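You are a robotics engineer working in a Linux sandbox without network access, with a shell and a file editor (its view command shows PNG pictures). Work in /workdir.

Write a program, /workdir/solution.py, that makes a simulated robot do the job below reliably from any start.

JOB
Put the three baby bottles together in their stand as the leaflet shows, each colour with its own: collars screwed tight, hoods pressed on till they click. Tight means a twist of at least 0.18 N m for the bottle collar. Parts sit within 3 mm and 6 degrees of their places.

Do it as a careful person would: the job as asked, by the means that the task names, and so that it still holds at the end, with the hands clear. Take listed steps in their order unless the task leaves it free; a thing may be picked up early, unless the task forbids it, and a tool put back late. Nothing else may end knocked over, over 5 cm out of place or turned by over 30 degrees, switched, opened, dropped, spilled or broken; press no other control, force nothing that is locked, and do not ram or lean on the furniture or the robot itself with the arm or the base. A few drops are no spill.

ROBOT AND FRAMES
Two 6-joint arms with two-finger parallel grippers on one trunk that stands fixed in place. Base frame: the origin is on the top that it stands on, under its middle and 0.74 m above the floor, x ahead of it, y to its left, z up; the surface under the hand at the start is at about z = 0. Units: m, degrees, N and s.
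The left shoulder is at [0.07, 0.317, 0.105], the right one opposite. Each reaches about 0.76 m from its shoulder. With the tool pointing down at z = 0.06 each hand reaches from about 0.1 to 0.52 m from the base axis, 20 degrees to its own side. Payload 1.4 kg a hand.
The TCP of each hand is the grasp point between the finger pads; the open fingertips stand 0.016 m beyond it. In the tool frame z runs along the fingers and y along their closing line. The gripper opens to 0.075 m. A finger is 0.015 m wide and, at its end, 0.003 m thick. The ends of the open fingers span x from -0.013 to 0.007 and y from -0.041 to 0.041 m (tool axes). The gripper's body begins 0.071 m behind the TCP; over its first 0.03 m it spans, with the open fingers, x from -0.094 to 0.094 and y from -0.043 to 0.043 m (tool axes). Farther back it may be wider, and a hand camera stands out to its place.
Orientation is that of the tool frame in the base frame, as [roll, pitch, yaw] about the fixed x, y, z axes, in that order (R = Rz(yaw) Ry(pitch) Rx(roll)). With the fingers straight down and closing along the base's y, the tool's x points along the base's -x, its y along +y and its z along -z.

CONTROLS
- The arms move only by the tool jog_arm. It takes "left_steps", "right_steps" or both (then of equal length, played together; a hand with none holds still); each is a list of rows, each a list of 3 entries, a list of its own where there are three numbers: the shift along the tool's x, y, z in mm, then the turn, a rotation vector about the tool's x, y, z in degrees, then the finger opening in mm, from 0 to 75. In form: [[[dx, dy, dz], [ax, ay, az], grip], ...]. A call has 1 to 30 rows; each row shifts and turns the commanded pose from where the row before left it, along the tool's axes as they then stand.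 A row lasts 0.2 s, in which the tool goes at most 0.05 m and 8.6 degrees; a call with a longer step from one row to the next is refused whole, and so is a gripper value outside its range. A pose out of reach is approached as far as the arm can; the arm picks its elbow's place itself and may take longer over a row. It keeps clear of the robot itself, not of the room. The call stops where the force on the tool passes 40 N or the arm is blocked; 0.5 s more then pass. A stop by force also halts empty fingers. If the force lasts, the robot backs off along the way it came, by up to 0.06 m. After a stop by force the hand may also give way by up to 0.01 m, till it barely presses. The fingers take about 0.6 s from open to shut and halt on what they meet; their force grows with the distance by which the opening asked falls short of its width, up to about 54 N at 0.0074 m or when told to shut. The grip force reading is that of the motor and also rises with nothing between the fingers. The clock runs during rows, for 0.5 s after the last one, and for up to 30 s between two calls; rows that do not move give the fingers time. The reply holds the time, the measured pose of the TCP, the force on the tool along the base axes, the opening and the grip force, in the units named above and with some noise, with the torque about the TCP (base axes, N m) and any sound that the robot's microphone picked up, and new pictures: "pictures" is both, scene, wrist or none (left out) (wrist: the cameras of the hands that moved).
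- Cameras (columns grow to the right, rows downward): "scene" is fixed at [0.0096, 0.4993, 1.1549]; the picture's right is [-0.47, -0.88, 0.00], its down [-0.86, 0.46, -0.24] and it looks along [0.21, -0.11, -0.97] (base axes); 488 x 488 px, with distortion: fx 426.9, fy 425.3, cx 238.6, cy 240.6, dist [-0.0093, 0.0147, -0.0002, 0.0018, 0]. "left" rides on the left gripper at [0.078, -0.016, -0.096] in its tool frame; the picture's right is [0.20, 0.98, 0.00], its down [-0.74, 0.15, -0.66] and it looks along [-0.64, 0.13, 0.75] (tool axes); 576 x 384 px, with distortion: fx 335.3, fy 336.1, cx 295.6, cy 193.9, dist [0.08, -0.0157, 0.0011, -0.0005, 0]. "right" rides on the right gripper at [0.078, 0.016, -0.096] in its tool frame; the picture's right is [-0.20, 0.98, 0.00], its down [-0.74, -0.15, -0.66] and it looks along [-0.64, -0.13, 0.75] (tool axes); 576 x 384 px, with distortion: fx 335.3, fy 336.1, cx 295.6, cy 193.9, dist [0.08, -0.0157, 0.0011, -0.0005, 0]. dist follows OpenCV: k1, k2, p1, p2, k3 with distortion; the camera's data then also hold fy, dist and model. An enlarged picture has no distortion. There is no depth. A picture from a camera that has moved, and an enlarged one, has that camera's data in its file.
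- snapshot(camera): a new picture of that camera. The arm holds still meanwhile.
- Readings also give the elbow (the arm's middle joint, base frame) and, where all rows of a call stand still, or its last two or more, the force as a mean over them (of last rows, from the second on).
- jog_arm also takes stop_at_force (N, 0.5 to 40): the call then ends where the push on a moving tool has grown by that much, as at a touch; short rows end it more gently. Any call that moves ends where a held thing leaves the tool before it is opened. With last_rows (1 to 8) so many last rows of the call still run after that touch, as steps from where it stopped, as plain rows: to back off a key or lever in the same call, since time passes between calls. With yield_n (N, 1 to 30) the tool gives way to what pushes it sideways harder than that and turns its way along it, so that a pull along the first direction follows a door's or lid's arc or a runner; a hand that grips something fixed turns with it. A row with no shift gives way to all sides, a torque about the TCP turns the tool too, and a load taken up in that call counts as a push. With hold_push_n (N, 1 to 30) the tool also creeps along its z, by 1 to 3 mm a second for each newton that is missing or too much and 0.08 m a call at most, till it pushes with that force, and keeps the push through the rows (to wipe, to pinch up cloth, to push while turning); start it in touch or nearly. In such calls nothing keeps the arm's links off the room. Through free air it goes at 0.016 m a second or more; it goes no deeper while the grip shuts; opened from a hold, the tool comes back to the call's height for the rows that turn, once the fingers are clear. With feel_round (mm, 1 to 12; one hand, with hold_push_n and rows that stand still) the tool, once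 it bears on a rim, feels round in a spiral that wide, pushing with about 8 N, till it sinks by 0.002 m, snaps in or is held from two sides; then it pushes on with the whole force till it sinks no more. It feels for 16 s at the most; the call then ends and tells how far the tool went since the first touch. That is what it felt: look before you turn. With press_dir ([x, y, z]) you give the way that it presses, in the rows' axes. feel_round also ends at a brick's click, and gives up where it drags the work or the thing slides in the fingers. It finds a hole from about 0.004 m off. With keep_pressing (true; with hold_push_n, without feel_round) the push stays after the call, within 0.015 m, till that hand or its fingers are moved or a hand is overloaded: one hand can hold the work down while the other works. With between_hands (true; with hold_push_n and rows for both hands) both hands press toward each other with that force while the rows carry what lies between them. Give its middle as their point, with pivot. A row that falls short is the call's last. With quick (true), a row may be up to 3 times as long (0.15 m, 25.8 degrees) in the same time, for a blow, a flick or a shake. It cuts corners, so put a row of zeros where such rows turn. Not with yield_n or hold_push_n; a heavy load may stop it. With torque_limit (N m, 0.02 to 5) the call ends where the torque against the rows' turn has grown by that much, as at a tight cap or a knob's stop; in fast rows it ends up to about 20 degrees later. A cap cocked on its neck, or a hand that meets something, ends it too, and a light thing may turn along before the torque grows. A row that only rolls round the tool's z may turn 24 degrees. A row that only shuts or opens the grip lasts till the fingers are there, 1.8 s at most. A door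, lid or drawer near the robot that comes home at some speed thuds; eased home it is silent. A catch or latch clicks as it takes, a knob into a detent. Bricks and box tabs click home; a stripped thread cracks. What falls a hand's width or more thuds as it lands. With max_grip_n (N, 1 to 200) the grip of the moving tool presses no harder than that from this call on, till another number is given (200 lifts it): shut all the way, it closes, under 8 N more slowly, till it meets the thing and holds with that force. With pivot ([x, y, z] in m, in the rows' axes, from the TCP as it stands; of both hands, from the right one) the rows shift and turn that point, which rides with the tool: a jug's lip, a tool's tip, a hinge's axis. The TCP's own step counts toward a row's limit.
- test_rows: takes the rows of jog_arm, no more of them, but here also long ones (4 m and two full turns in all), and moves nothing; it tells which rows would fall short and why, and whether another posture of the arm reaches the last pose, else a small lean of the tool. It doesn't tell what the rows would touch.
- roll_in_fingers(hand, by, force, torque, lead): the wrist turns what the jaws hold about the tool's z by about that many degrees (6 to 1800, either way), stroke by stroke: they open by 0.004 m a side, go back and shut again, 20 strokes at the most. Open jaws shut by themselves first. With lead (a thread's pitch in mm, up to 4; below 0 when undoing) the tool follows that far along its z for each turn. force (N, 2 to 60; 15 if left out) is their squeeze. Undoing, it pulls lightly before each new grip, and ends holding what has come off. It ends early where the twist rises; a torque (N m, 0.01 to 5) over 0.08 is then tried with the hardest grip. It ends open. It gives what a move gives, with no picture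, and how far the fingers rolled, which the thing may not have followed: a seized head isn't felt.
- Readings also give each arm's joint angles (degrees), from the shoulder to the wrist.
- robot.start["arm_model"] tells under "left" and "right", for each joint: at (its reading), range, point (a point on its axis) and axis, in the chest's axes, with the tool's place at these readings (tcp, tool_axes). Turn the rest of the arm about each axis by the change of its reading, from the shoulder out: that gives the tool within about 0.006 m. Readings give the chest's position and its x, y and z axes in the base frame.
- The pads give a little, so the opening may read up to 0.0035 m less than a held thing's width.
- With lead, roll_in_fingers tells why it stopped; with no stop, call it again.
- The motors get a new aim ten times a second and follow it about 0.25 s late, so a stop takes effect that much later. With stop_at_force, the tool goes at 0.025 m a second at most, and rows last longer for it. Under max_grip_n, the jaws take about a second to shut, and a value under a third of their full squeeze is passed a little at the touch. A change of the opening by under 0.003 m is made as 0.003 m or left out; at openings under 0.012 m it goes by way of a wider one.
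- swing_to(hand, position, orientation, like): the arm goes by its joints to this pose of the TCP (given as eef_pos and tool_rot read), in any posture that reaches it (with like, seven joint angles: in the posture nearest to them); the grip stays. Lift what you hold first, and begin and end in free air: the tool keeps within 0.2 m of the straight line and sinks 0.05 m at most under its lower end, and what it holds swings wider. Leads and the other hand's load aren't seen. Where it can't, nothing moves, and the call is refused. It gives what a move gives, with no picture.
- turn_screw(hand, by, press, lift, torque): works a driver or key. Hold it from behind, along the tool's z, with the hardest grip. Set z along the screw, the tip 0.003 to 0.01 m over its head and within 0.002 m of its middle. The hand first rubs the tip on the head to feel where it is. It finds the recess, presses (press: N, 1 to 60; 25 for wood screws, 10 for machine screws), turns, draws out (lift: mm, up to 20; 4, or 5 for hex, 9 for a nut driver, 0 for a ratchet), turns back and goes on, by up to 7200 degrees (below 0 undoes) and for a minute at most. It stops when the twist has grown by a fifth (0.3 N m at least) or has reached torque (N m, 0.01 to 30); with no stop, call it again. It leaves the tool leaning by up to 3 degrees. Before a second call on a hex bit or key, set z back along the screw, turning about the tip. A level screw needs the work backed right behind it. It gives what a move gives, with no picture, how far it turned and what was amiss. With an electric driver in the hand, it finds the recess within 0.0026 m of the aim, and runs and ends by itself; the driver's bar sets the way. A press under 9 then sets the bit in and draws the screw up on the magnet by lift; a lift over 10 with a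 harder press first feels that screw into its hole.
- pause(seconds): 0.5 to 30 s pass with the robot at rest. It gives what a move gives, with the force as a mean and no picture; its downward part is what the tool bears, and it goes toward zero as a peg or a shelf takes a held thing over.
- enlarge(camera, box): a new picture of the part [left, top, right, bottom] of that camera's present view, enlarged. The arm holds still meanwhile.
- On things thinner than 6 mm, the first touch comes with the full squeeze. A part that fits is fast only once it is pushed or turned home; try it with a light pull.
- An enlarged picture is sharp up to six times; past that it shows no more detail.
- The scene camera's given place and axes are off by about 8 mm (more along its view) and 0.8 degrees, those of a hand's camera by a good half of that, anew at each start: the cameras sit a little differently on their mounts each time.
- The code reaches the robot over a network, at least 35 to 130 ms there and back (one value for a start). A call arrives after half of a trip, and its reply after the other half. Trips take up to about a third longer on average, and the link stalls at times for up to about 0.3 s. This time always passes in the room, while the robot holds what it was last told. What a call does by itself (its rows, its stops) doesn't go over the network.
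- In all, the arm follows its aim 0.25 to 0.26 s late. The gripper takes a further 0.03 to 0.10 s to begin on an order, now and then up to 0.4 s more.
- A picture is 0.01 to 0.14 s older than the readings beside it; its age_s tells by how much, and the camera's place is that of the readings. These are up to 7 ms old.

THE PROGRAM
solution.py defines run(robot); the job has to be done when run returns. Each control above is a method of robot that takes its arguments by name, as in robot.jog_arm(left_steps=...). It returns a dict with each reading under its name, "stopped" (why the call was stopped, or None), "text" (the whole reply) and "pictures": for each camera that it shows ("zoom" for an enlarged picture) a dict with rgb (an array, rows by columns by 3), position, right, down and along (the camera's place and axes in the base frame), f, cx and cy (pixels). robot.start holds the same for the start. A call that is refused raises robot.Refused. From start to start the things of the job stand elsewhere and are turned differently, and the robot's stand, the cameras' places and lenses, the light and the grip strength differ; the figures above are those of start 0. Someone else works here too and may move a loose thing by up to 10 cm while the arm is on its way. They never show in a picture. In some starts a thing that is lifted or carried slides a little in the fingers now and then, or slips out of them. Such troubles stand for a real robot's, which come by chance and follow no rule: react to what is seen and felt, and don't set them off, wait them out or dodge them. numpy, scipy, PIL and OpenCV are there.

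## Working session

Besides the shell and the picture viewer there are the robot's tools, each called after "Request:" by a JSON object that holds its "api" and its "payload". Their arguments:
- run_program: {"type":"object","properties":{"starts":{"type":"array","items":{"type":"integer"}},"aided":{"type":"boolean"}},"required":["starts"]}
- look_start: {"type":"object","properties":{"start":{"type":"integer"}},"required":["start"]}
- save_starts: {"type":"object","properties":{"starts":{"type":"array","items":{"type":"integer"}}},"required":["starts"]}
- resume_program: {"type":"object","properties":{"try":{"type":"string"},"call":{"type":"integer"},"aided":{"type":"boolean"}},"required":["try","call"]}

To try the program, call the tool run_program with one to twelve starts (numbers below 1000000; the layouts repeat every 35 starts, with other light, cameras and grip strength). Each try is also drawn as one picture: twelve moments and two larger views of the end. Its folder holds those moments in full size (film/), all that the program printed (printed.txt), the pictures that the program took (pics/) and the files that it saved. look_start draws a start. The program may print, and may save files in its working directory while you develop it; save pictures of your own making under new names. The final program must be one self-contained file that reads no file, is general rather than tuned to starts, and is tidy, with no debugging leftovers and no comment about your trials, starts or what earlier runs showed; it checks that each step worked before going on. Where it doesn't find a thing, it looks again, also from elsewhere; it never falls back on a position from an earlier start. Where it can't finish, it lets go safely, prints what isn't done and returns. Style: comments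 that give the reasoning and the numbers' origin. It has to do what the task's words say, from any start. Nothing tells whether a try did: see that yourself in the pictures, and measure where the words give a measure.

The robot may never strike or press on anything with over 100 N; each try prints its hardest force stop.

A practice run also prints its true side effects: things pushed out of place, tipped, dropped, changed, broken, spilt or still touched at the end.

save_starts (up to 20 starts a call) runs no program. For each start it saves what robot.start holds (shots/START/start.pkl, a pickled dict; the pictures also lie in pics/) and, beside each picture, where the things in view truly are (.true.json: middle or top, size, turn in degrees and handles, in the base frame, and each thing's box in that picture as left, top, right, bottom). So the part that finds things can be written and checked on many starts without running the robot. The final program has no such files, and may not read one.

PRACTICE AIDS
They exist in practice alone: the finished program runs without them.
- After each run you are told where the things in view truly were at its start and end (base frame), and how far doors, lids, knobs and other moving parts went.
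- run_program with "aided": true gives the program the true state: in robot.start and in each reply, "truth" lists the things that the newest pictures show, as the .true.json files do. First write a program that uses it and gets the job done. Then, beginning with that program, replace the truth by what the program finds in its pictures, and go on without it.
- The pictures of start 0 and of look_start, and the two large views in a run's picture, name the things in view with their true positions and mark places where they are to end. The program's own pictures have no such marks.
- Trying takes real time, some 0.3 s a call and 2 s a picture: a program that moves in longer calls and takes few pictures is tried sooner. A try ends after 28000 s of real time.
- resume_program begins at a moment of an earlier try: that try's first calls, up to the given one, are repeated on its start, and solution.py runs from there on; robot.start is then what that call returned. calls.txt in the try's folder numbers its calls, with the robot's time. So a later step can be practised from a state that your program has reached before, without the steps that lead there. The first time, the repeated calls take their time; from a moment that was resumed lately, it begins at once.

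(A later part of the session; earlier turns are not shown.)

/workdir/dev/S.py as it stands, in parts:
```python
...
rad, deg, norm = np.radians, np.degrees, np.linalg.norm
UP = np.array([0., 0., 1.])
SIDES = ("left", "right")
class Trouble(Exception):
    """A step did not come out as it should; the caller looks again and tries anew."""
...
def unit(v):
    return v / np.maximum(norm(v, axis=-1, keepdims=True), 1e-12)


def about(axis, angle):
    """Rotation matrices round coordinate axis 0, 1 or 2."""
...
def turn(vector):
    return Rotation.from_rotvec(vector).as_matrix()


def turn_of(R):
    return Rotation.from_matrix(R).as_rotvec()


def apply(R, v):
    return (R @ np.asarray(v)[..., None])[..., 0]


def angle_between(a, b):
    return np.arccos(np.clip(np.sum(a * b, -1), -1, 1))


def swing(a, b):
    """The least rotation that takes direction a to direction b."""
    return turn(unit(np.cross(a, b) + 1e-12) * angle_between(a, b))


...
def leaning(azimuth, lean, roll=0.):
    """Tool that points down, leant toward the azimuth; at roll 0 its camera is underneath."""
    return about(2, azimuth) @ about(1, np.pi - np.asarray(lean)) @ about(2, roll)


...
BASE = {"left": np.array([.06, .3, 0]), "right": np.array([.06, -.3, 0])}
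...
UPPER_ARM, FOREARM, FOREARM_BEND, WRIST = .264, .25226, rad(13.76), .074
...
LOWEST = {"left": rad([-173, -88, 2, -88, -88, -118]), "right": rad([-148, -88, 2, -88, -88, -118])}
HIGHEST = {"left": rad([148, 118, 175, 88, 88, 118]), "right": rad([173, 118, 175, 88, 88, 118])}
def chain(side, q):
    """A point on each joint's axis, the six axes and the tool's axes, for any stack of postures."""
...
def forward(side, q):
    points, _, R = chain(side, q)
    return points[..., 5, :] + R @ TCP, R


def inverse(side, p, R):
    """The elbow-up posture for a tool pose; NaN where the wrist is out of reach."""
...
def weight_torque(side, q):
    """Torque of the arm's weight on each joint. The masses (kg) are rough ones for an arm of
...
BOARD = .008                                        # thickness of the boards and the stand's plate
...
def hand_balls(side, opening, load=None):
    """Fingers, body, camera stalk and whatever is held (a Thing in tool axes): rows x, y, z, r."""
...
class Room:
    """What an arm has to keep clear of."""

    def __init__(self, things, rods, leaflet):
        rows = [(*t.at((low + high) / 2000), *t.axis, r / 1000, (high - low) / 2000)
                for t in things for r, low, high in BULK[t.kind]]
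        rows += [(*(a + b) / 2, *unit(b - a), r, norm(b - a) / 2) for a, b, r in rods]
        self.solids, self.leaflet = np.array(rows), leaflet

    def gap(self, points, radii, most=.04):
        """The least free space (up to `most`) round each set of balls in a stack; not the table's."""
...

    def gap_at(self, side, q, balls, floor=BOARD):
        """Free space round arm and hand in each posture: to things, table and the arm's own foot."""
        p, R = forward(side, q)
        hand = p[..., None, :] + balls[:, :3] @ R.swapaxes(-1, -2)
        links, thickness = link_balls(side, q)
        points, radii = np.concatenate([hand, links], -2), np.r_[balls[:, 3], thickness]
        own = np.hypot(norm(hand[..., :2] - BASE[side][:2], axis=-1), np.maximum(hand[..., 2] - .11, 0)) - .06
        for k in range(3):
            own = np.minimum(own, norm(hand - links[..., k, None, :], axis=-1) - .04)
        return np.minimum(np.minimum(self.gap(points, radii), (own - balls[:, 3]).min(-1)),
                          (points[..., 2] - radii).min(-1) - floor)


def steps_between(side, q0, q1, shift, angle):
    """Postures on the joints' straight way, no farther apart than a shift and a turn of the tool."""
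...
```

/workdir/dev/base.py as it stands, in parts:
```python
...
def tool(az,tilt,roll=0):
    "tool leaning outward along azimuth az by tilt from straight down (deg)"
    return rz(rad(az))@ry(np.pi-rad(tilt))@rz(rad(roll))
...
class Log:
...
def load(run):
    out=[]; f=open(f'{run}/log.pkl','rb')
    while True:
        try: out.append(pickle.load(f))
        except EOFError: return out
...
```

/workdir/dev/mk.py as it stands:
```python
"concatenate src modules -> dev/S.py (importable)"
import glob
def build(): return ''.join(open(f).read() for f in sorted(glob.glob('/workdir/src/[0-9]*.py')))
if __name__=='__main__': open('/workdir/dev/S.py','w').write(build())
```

View /workdir/v/a.png

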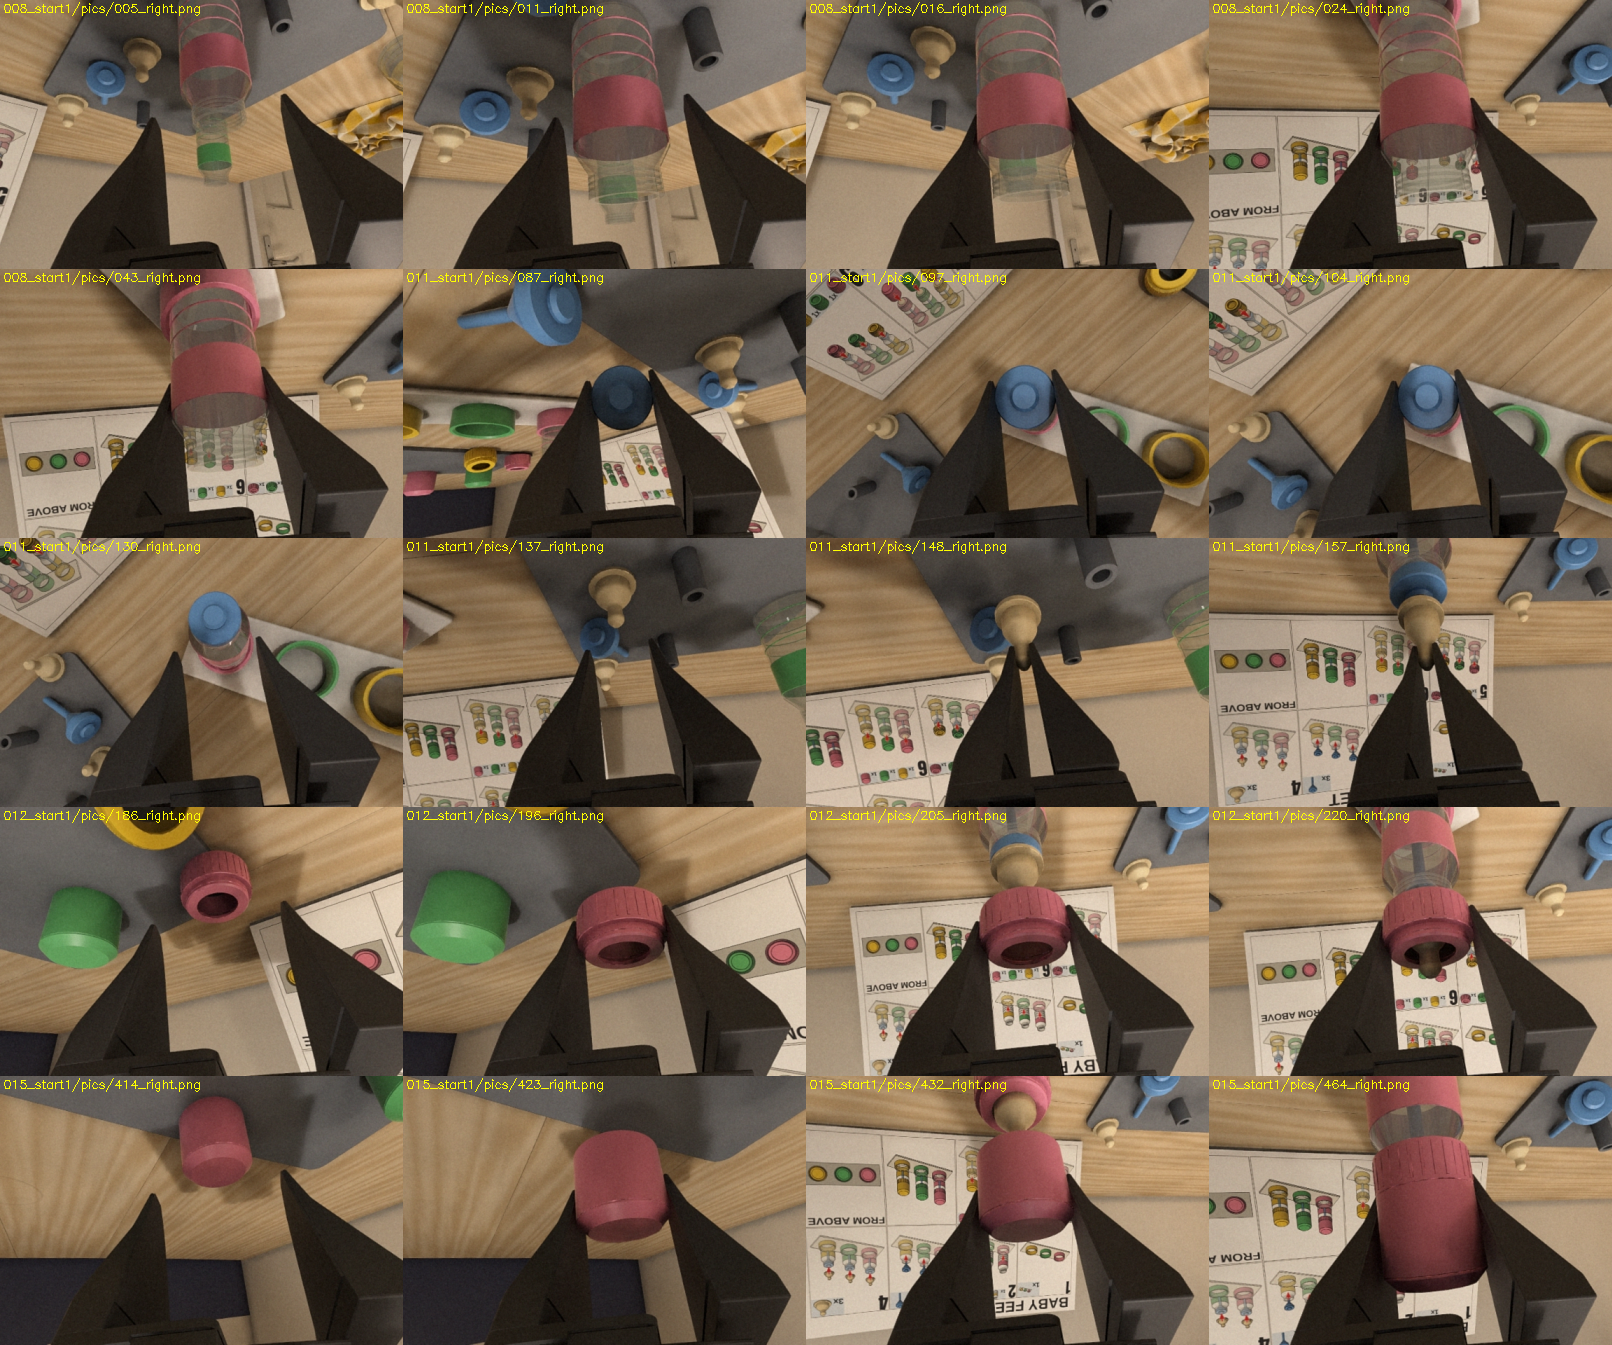

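```bash
cd /workdir; python3 - <<'E'
import re
s=open('src/30_map.py').read()
s='''

# ------------------------------------------------------------------------------ the arms' faults
# What separates an arm's readings from the truth, and the size to expect of each: the joints'
# zero offsets, their sag per N m, half their play, a rest that wanders as the posture changes,
# and the shift and turn of the camera's mount.

OFFSET, SAG, PLAY, WANDER, MOUNT_SHIFT, MOUNT_TURN = (
    slice(a, b) for a, b in ((0, 6), (6, 12), (12, 18), (18, 24), (24, 27), (27, 30)))
FAULT_SPREAD = np.r_[rad([2] * 6), rad([1e-3, .15, .2, .5, 1, 1e-3]), rad([.15] * 6),
                     rad([.1, .1, .1, .2, .2, .2]), [.005] * 3, rad([.5] * 3)]


def joint_error(side, motors, slack, faults):
    return (faults[..., OFFSET] + faults[..., SAG] * weight_torque(side, motors)
            + faults[..., PLAY] * slack + faults[..., WANDER])
'''
open('src/18_faults.py','w').write(s)
E
rm src/30_map.py
cat > src/45_arm.py <<'E'


# ------------------------------------------------------------------------------ driving an arm

# From pressing a fingertip on the table: the motors' stiffness (N m/rad), and how far friction
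# alone may leave each of them short of its aim.
STIFFNESS = np.array([350, 350, 350, 20, 12, 10])
STICKING = rad([.3, .4, .4, 1, .5, .5])


class Arm:
    """One arm. Poses and postures are the true ones, that is the readings put right by `faults`."""

    def __init__(self, robot, side):
        self.robot, self.side = robot, side
        self.faults = np.zeros(len(FAULT_SPREAD))
        self.slack = np.zeros(6)                    # which flank of its play each joint rests on
        self.grip, self.load = .075, None
        self.read(robot.start)
        self.aim = self.motors.copy()               # the posture that the motors were last given
        p, R = forward(side, self.motors)
        place, axes = camera_pose(robot.start["pictures"][side])
        self.mount = R.T @ (place - p), R.T @ axes

    def read(self, reply):
        self.reply = reply
        j = self.reading("joint angles")
        self.motors = rad([j[0], j[1], j[3], j[4], j[5] - 90, j[6]])
        if self.side == "left":
            self.motors *= [-1, 1, 1, 1, -1, -1]
        self.refine(self.reading("eef_pos"), Rotation.from_euler("xyz", rad(self.reading("tool_rot"))).as_matrix())
        self.opening = float(self.reading("opening"))

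    def refine(self, p, R):
        """Poses are given more finely than the joint angles are."""
        fine = inverse(self.side, p, R)
        if abs(fine - self.motors).max() < .03:
            self.motors = fine

    def reading(self, name):
        return np.array(self.reply[f"{self.side}_{name}"])

    def posture(self):
        return self.motors + joint_error(self.side, self.motors, self.slack, self.faults)

    def pose(self):
        return forward(self.side, self.posture())

    def camera(self, faults=None):
        """The camera's true place and axes on the tool."""
        faults = self.faults if faults is None else faults
        return self.mount[0] + faults[..., MOUNT_SHIFT], turn(faults[..., MOUNT_TURN]) @ self.mount[1]

    def snapshot(self):
        picture = self.robot.snapshot(camera=self.side)["pictures"][self.side]
        place, axes = camera_pose(picture)          # the wrist may have crept on since the last reading
        R = axes @ self.mount[1].T
        self.refine(place - R @ self.mount[0], R)
        return picture

    def motors_for(self, q):
        return q - joint_error(self.side, q - self.faults[OFFSET], 0, self.faults)

    def leeway(self, q):
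        """How far (rad) each posture of a stack is from the ends of the joints; -1 if there is none."""
        m = q - self.faults[OFFSET]
        room = np.minimum(m - LOWEST[self.side], HIGHEST[self.side] - m)
        room[..., 2] = np.minimum(room[..., 2], m[..., 2] - FOREARM_BEND - rad(12))     # arm stretched
        return np.nan_to_num(room.min(-1), nan=-1)

    def balls(self, opening=None):
        return hand_balls(self.side, self.opening if opening is None else opening, self.load)

    def play(self, aims, rest=0, free=True, **options):
        """Send the motors through these postures; True if nothing stopped them."""
        aims = np.array([self.aim, *aims])
        aims = np.concatenate([aims] + rest * [aims[-1:]])
        p, R = forward(self.side, aims)
        back = R[:-1].swapaxes(1, 2)
        rows = [[shift.tolist(), angle.tolist(), 1000 * self.grip] for shift, angle in
                zip(1000 * apply(back, np.diff(p, axis=0)), deg(turn_of(back @ R[1:])))]
        before = self.motors
        for first in range(0, len(rows), 30):
            self.read(self.robot.jog_arm(**{f"{self.side}_steps": rows[first:first + 30]}, **options))
            if self.reply["stopped"]:
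                break
        stopped = bool(self.reply["stopped"])
        # A joint rests on the flank that its last sizeable move pushed it to.
        way = np.array([before] if stopped else [before, *aims[1:]])
        for j in range(6):
            far = np.nonzero(abs(way[:, j] - self.motors[j]) > rad(1))[0]
            moved = self.motors[j] - way[far[-1] if len(far) else 0, j]
            self.slack[j] = np.clip(self.slack[j] - moved / rad(.2), -1, 1)
        self.aim = self.motors.copy() if stopped else aims[-1]
        return not stopped

    def follow(self, corners, pace=1., **options):
        """Go through true postures, each joint straight from one to the next."""
        aims = [self.aim]
        for q in corners:
            aims += list(steps_between(self.side, aims[-1], self.motors_for(q), .046 * pace, rad(8) * pace))
        # Half steps at both ends keep the start and the stop soft.
        if len(aims) > 3:
            aims = [aims[0], .6 * aims[0] + .4 * aims[1], *aims[1:-1], .3 * aims[-2] + .7 * aims[-1], aims[-1]]
        return self.play(aims[1:], **options)

    def line(self, p, R, step=.01):
        """True postures along the straight line from here to a pose."""
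        p0, R0 = self.pose()
        w = turn_of(R @ R0.T)
        t = np.linspace(0, 1, int(max(norm(p - p0) / step, norm(w) / (5 * step))) + 2)[1:, None]
        return inverse(self.side, p0 + t * (p - p0), turn(t * w) @ R0)

    def slide(self, p, R, step=.015, **options):
        """Move straight to a pose, `step` in each row."""
        q = self.line(p, R, step)
        if self.leeway(q).min() < -.02:
            raise Trouble(f"the {self.side} arm does not reach")
        # The motors' present lag behind their aim is carried at first and let go along the way.
        lag = (self.aim - self.motors_for(self.posture())) * np.linspace(1, 0, len(q) + 1)[1:, None]
        return self.play(self.motors_for(q) + lag, **options)

    def trim(self, p, R, within=.0007, tries=3):
        """Friction leaves the tool short of its aim: aim beyond by what is missing."""
        goal = inverse(self.side, p, R)
        for _ in range(tries):
            now, R_now = self.pose()
            if norm(now - p) < within and norm(turn_of(R_now.T @ R)) < 15 * within or np.isnan(goal).any():
                break
            self.play([self.aim + np.clip(.9 * (goal - self.posture()), -.025, .025)], rest=1)

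    def set_grip(self, opening, force=200):
        self.grip = opening
        self.play([], rest=1, max_grip_n=force)

    def vantage(self, room, point, distance, avoid=()):
        """A free posture from which the point shows in the picture's upper half, clear of the fingers."""
        place, axes = self.camera()
        level = swing(axes @ unit(np.array([0, -.22, 1])), UP)
        azimuth, lean, roll, far = (g.ravel() for g in np.meshgrid(
            rad(np.arange(0, 360, 15)), rad([12, 24, 36, 48, 58]), rad(np.arange(0, 360, 20)), [.85, 1, 1.2, 1.5]))
        R = leaning(azimuth, lean, roll)
        ray = R[..., 2] * (far * distance)[:, None]
        q = inverse(self.side, point - ray - R @ level @ place, R @ level)
        cost = .5 * norm(q - self.posture(), axis=1) + 2 * lean ** 2 + 3 * abs(far - 1)
        for other in avoid:                         # a look from where the last one failed tells nothing new
            cost += 3 * np.maximum(1 - angle_between(R[..., 2], unit(point - other)) / rad(35), 0)
        order = np.nonzero(self.leeway(q) > rad(3))[0]
        order = order[np.argsort(cost[order])]
        for some in np.array_split(order, len(order) // 60 + 1):
            some = some[room.gap_at(self.side, q[some], self.balls()) > .025]
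            sight = point - ray[some, None] * np.linspace(.07 / distance, 1, 14)[:, None]
            some = some[room.gap(sight, .012) > 0]
            if len(some):
                return q[some[0]]
        raise Trouble(f"the {self.side} hand has no view of {point.round(2)}")
E
cat >> src/00_head.py <<'E'


def camera_pose(picture):
    axes = np.array([picture["right"], picture["down"], picture["along"]]).T
    return np.array(picture["position"]), turn(turn_of(axes))
E
python3 - <<'E'
s=open('/workdir/src/40_plan.py').read()
s=s.replace("def __init__(self, things, rods, leaflet):","def __init__(self, things, rods, leaflet, floor=BOARD):")
s=s.replace("self.solids, self.leaflet = np.array(rows), leaflet","self.solids, self.leaflet, self.floor = np.array(rows), leaflet, floor")
s=s.replace("def gap_at(self, side, q, balls, floor=BOARD):","def gap_at(self, side, q, balls):")
s=s.replace("""        return np.minimum(np.minimum(self.gap(points, radii), (own - balls[:, 3]).min(-1)),
                          (points[..., 2] - radii).min(-1) - floor)""","""        low = np.minimum((hand[..., 2] - balls[:, 3]).min(-1), (links[..., 2:, 2] - thickness[2:]).min(-1))
        return np.minimum(np.minimum(self.gap(points, radii), (own - balls[:, 3]).min(-1)), low - self.floor)""")
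open('/workdir/src/40_plan.py','w').write(s)
E
python3 dev/mk.py
cat > dev/t.py <<'E'
from S import *
import pickle,time
np.set_printoptions(precision=2,suppress=True,linewidth=200)
class R: start=pickle.load(open('/workdir/shots/1/start.pkl','rb'))
for side in SIDES:
    a=Arm(R,side); room=Room([],[(np.zeros(3),UP,.05)],(.44,-1,1),.125); s=1 if side=='left' else -1
    print(a.mount)
    for r,az in [(.24,100),(.24,50),(.24,0),(.26,-55),(.47,-40),(.47,-10),(.5,20),(.55,45),(.47,80)]:
        P=BASE[side]+about(2,rad(s*az))@[r,0,0]; t=time.time(); q=a.vantage(Room([],[(np.zeros(3),UP,.05)],(.44+(r>.4)*.1,-1,1),.125),P,.33); a.motors=q; p,Rr=forward(side,q); c=p+Rr@a.mount[0]
        print(P,deg(q).round(),'tcp',p,'cam',c,norm(c-P).round(2),deg(angle_between(unit(c-P),UP)).round(),round(time.time()-t,2))
E
cd dev; python3 t.py
```

```text
(array([ 0.08, -0.02, -0.09]), array([[ 0.2 , -0.74, -0.64],
       [ 0.98,  0.15,  0.13],
       [-0.  , -0.66,  0.75]]))
[0.02 0.54 0.  ] [ 57. -41. 125.  83. -32. 103.] tcp [0.03 0.48 0.2 ] cam [0.   0.47 0.32] 0.33 12.0 0.01
[0.21 0.48 0.  ] [ 27. -25. 112.  85. -21. 101.] tcp [0.18 0.47 0.21] cam [0.15 0.5  0.32] 0.33 12.0 0.01
[0.3 0.3 0. ] [-17. -22. 109.  85. -17. 113.] tcp [0.29 0.32 0.21] cam [0.3  0.37 0.32] 0.33 12.0 0.01
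[0.21 0.09 0.  ] [-76. -22. 110.  82. -20. 104.] tcp [0.21 0.12 0.21] cam [0.24 0.15 0.32] 0.33 12.0 0.01
[ 0.42 -0.    0.  ] [-62.  14.  85.  66. -35. 110.] tcp [0.36 0.01 0.2 ] cam [0.36 0.03 0.32] 0.33 12.0 0.01
[0.52 0.22 0.  ] [-34.  14.  87.  65. -37. 114.] tcp [0.46 0.19 0.2 ] cam [0.46 0.2  0.32] 0.33 12.0 0.01
[0.53 0.47 0.  ] [ -0.  21.  77.  67. -34. 112.] tcp [0.49 0.42 0.2 ] cam [0.47 0.44 0.32] 0.33 12.0 0.01
[0.45 0.69 0.  ] [ 25.  38.  51.  77. -37. 112.] tcp [0.45 0.62 0.2 ] cam [0.43 0.62 0.32] 0.33 12.0 0.01
[0.14 0.76 0.  ] [ 65.  24.  66.  80. -24. 100.] tcp [0.13 0.72 0.21] cam [0.09 0.71 0.32] 0.33 12.0 0.01
(array([ 0.08,  0.02, -0.1 ]), array([[-0.2 , -0.74, -0.64],
       [ 0.98, -0.15, -0.13],
       [-0.  , -0.66,  0.75]]))
[ 0.02 -0.54  0.  ] [ -57.  -41.  126.   83.   32. -103.] tcp [ 0.03 -0.48  0.2 ] cam [ 0.   -0.47  0.32] 0.33 12.0 0.01
[ 0.21 -0.48  0.  ] [ -27.  -25.  112.   84.   21. -101.] tcp [ 0.18 -0.47  0.21] cam [ 0.15 -0.5   0.32] 0.33 12.0 0.01
[ 0.3 -0.3  0. ] [  17.  -22.  109.   84.   17. -113.] tcp [ 0.29 -0.32  0.21] cam [ 0.3  -0.37  0.32] 0.33 12.0 0.01
[ 0.21 -0.09  0.  ] [  73.  -15.  104.   85.   18. -102.] tcp [ 0.22 -0.11  0.21] cam [ 0.26 -0.14  0.32] 0.33 12.0 0.01
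[0.42 0.   0.  ] [  62.   14.   86.   66.   35. -110.] tcp [ 0.36 -0.01  0.2 ] cam [ 0.36 -0.03  0.32] 0.33 12.0 0.01
[ 0.52 -0.22  0.  ] [  34.   14.   87.   64.   37. -115.] tcp [ 0.47 -0.19  0.2 ] cam [ 0.46 -0.2   0.32] 0.33 12.0 0.01
[ 0.53 -0.47  0.  ] [   0.   21.   78.   66.   34. -112.] tcp [ 0.49 -0.43  0.2 ] cam [ 0.47 -0.44  0.32] 0.33 12.0 0.01
[ 0.45 -0.69  0.  ] [ -25.   38.   52.   77.   37. -113.] tcp [ 0.45 -0.62  0.2 ] cam [ 0.43 -0.62  0.32] 0.33 12.0 0.01
[ 0.14 -0.76  0.  ] [-55.  31.  63.  85.  39. -93.] tcp [ 0.18 -0.72  0.2 ] cam [ 0.18 -0.7   0.32] 0.33 12.0 0.01
```

```bash
cd /workdir; cat > solution.py <<'E'
import sys; sys.path.insert(0,'/workdir/dev')
from S import *
from base import Log
SURVEY=[(70,-24,111,83,-20,103),(25,-24,111,83,-20,103),(-25,-24,111,83,-20,103),(-72,-24,111,83,-20,103),
 (-62,12,82,66,-33,108),(-30,8,84,66,-33,108),(0,12,82,66,-33,108),(28,20,72,70,-33,108),(58,12,82,66,-33,108),
 (70,-12,100,82,0,0),(35,-5,92,82,0,0),(0,-5,92,82,0,0),(-35,-5,92,82,0,0),(-65,-12,100,82,0,0),(-25,0,85,78,15,-95),(50,0,85,78,15,-95)]
def run(robot):
    r=Log(robot); arms={s:Arm(r,s) for s in SIDES}
    M={'left':np.ones(6),'right':np.array([-1,1,1,1,-1,-1])}
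    for s,a in arms.items():
        p,R=a.pose(); q=a.posture(); a.slide(p+(.2-p[2])*UP,turn(rad(-22)*chain(s,q)[1][1])@R,.03); a.follow([rad(SURVEY[0])*M[s]])
    for s,a in arms.items():
        for q in SURVEY:
            a.follow([rad(q)*M[s]],rest=2); a.snapshot()
        a.follow([rad(SURVEY[0])*M[s]])
    print('time',r.last['time_s'])
E
cat > dev/t.py <<'E'
from S import *
import sys; sys.path.insert(0,'/workdir')
from solution import SURVEY
np.set_printoptions(precision=2,suppress=True,linewidth=200)
room=Room([],[(np.zeros(3),UP,.05)],(.455,-1,1),.12)
for a,b in zip(SURVEY,SURVEY[1:]+SURVEY[:1]):
    q=steps_between('left',rad(a),rad(b),.02,.1); print(a,forward('left',rad(a))[0],room.gap_at('left',q,hand_balls('left',.075)).min().round(3))
E
cd dev; python3 t.py; free -m
```

```text
(70, -24, 111, 83, -20, 103) [0.04 0.52 0.21] 0.04
(25, -24, 111, 83, -20, 103) [0.2  0.47 0.21] 0.04
(-25, -24, 111, 83, -20, 103) [0.28 0.3  0.21] 0.04
(-72, -24, 111, 83, -20, 103) [0.21 0.14 0.21] 0.04
(-62, 12, 82, 66, -33, 108) [0.36 0.   0.23] 0.04
(-30, 8, 84, 66, -33, 108) [0.46 0.21 0.25] 0.04
(0, 12, 82, 66, -33, 108) [0.46 0.43 0.23] 0.04
(28, 20, 72, 70, -33, 108) [0.38 0.61 0.23] 0.04
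(58, 12, 82, 66, -33, 108) [0.17 0.71 0.23] 0.04
(70, -12, 100, 82, 0, 0) [0.13 0.49 0.19] 0.04
(35, -5, 92, 82, 0, 0) [0.26 0.44 0.2 ] 0.04
(0, -5, 92, 82, 0, 0) [0.3 0.3 0.2] 0.04
(-35, -5, 92, 82, 0, 0) [0.26 0.16 0.2 ] 0.04
(-65, -12, 100, 82, 0, 0) [0.15 0.11 0.19] 0.04
(-25, 0, 85, 78, 15, -95) [0.32 0.08 0.24] 0.04
(50, 0, 85, 78, 15, -95) [0.34 0.5  0.24] 0.04
               total        used        free      shared  buff/cache   available
Mem:            3984         317        3622          13         264        3667
Swap:              0           0           0
```

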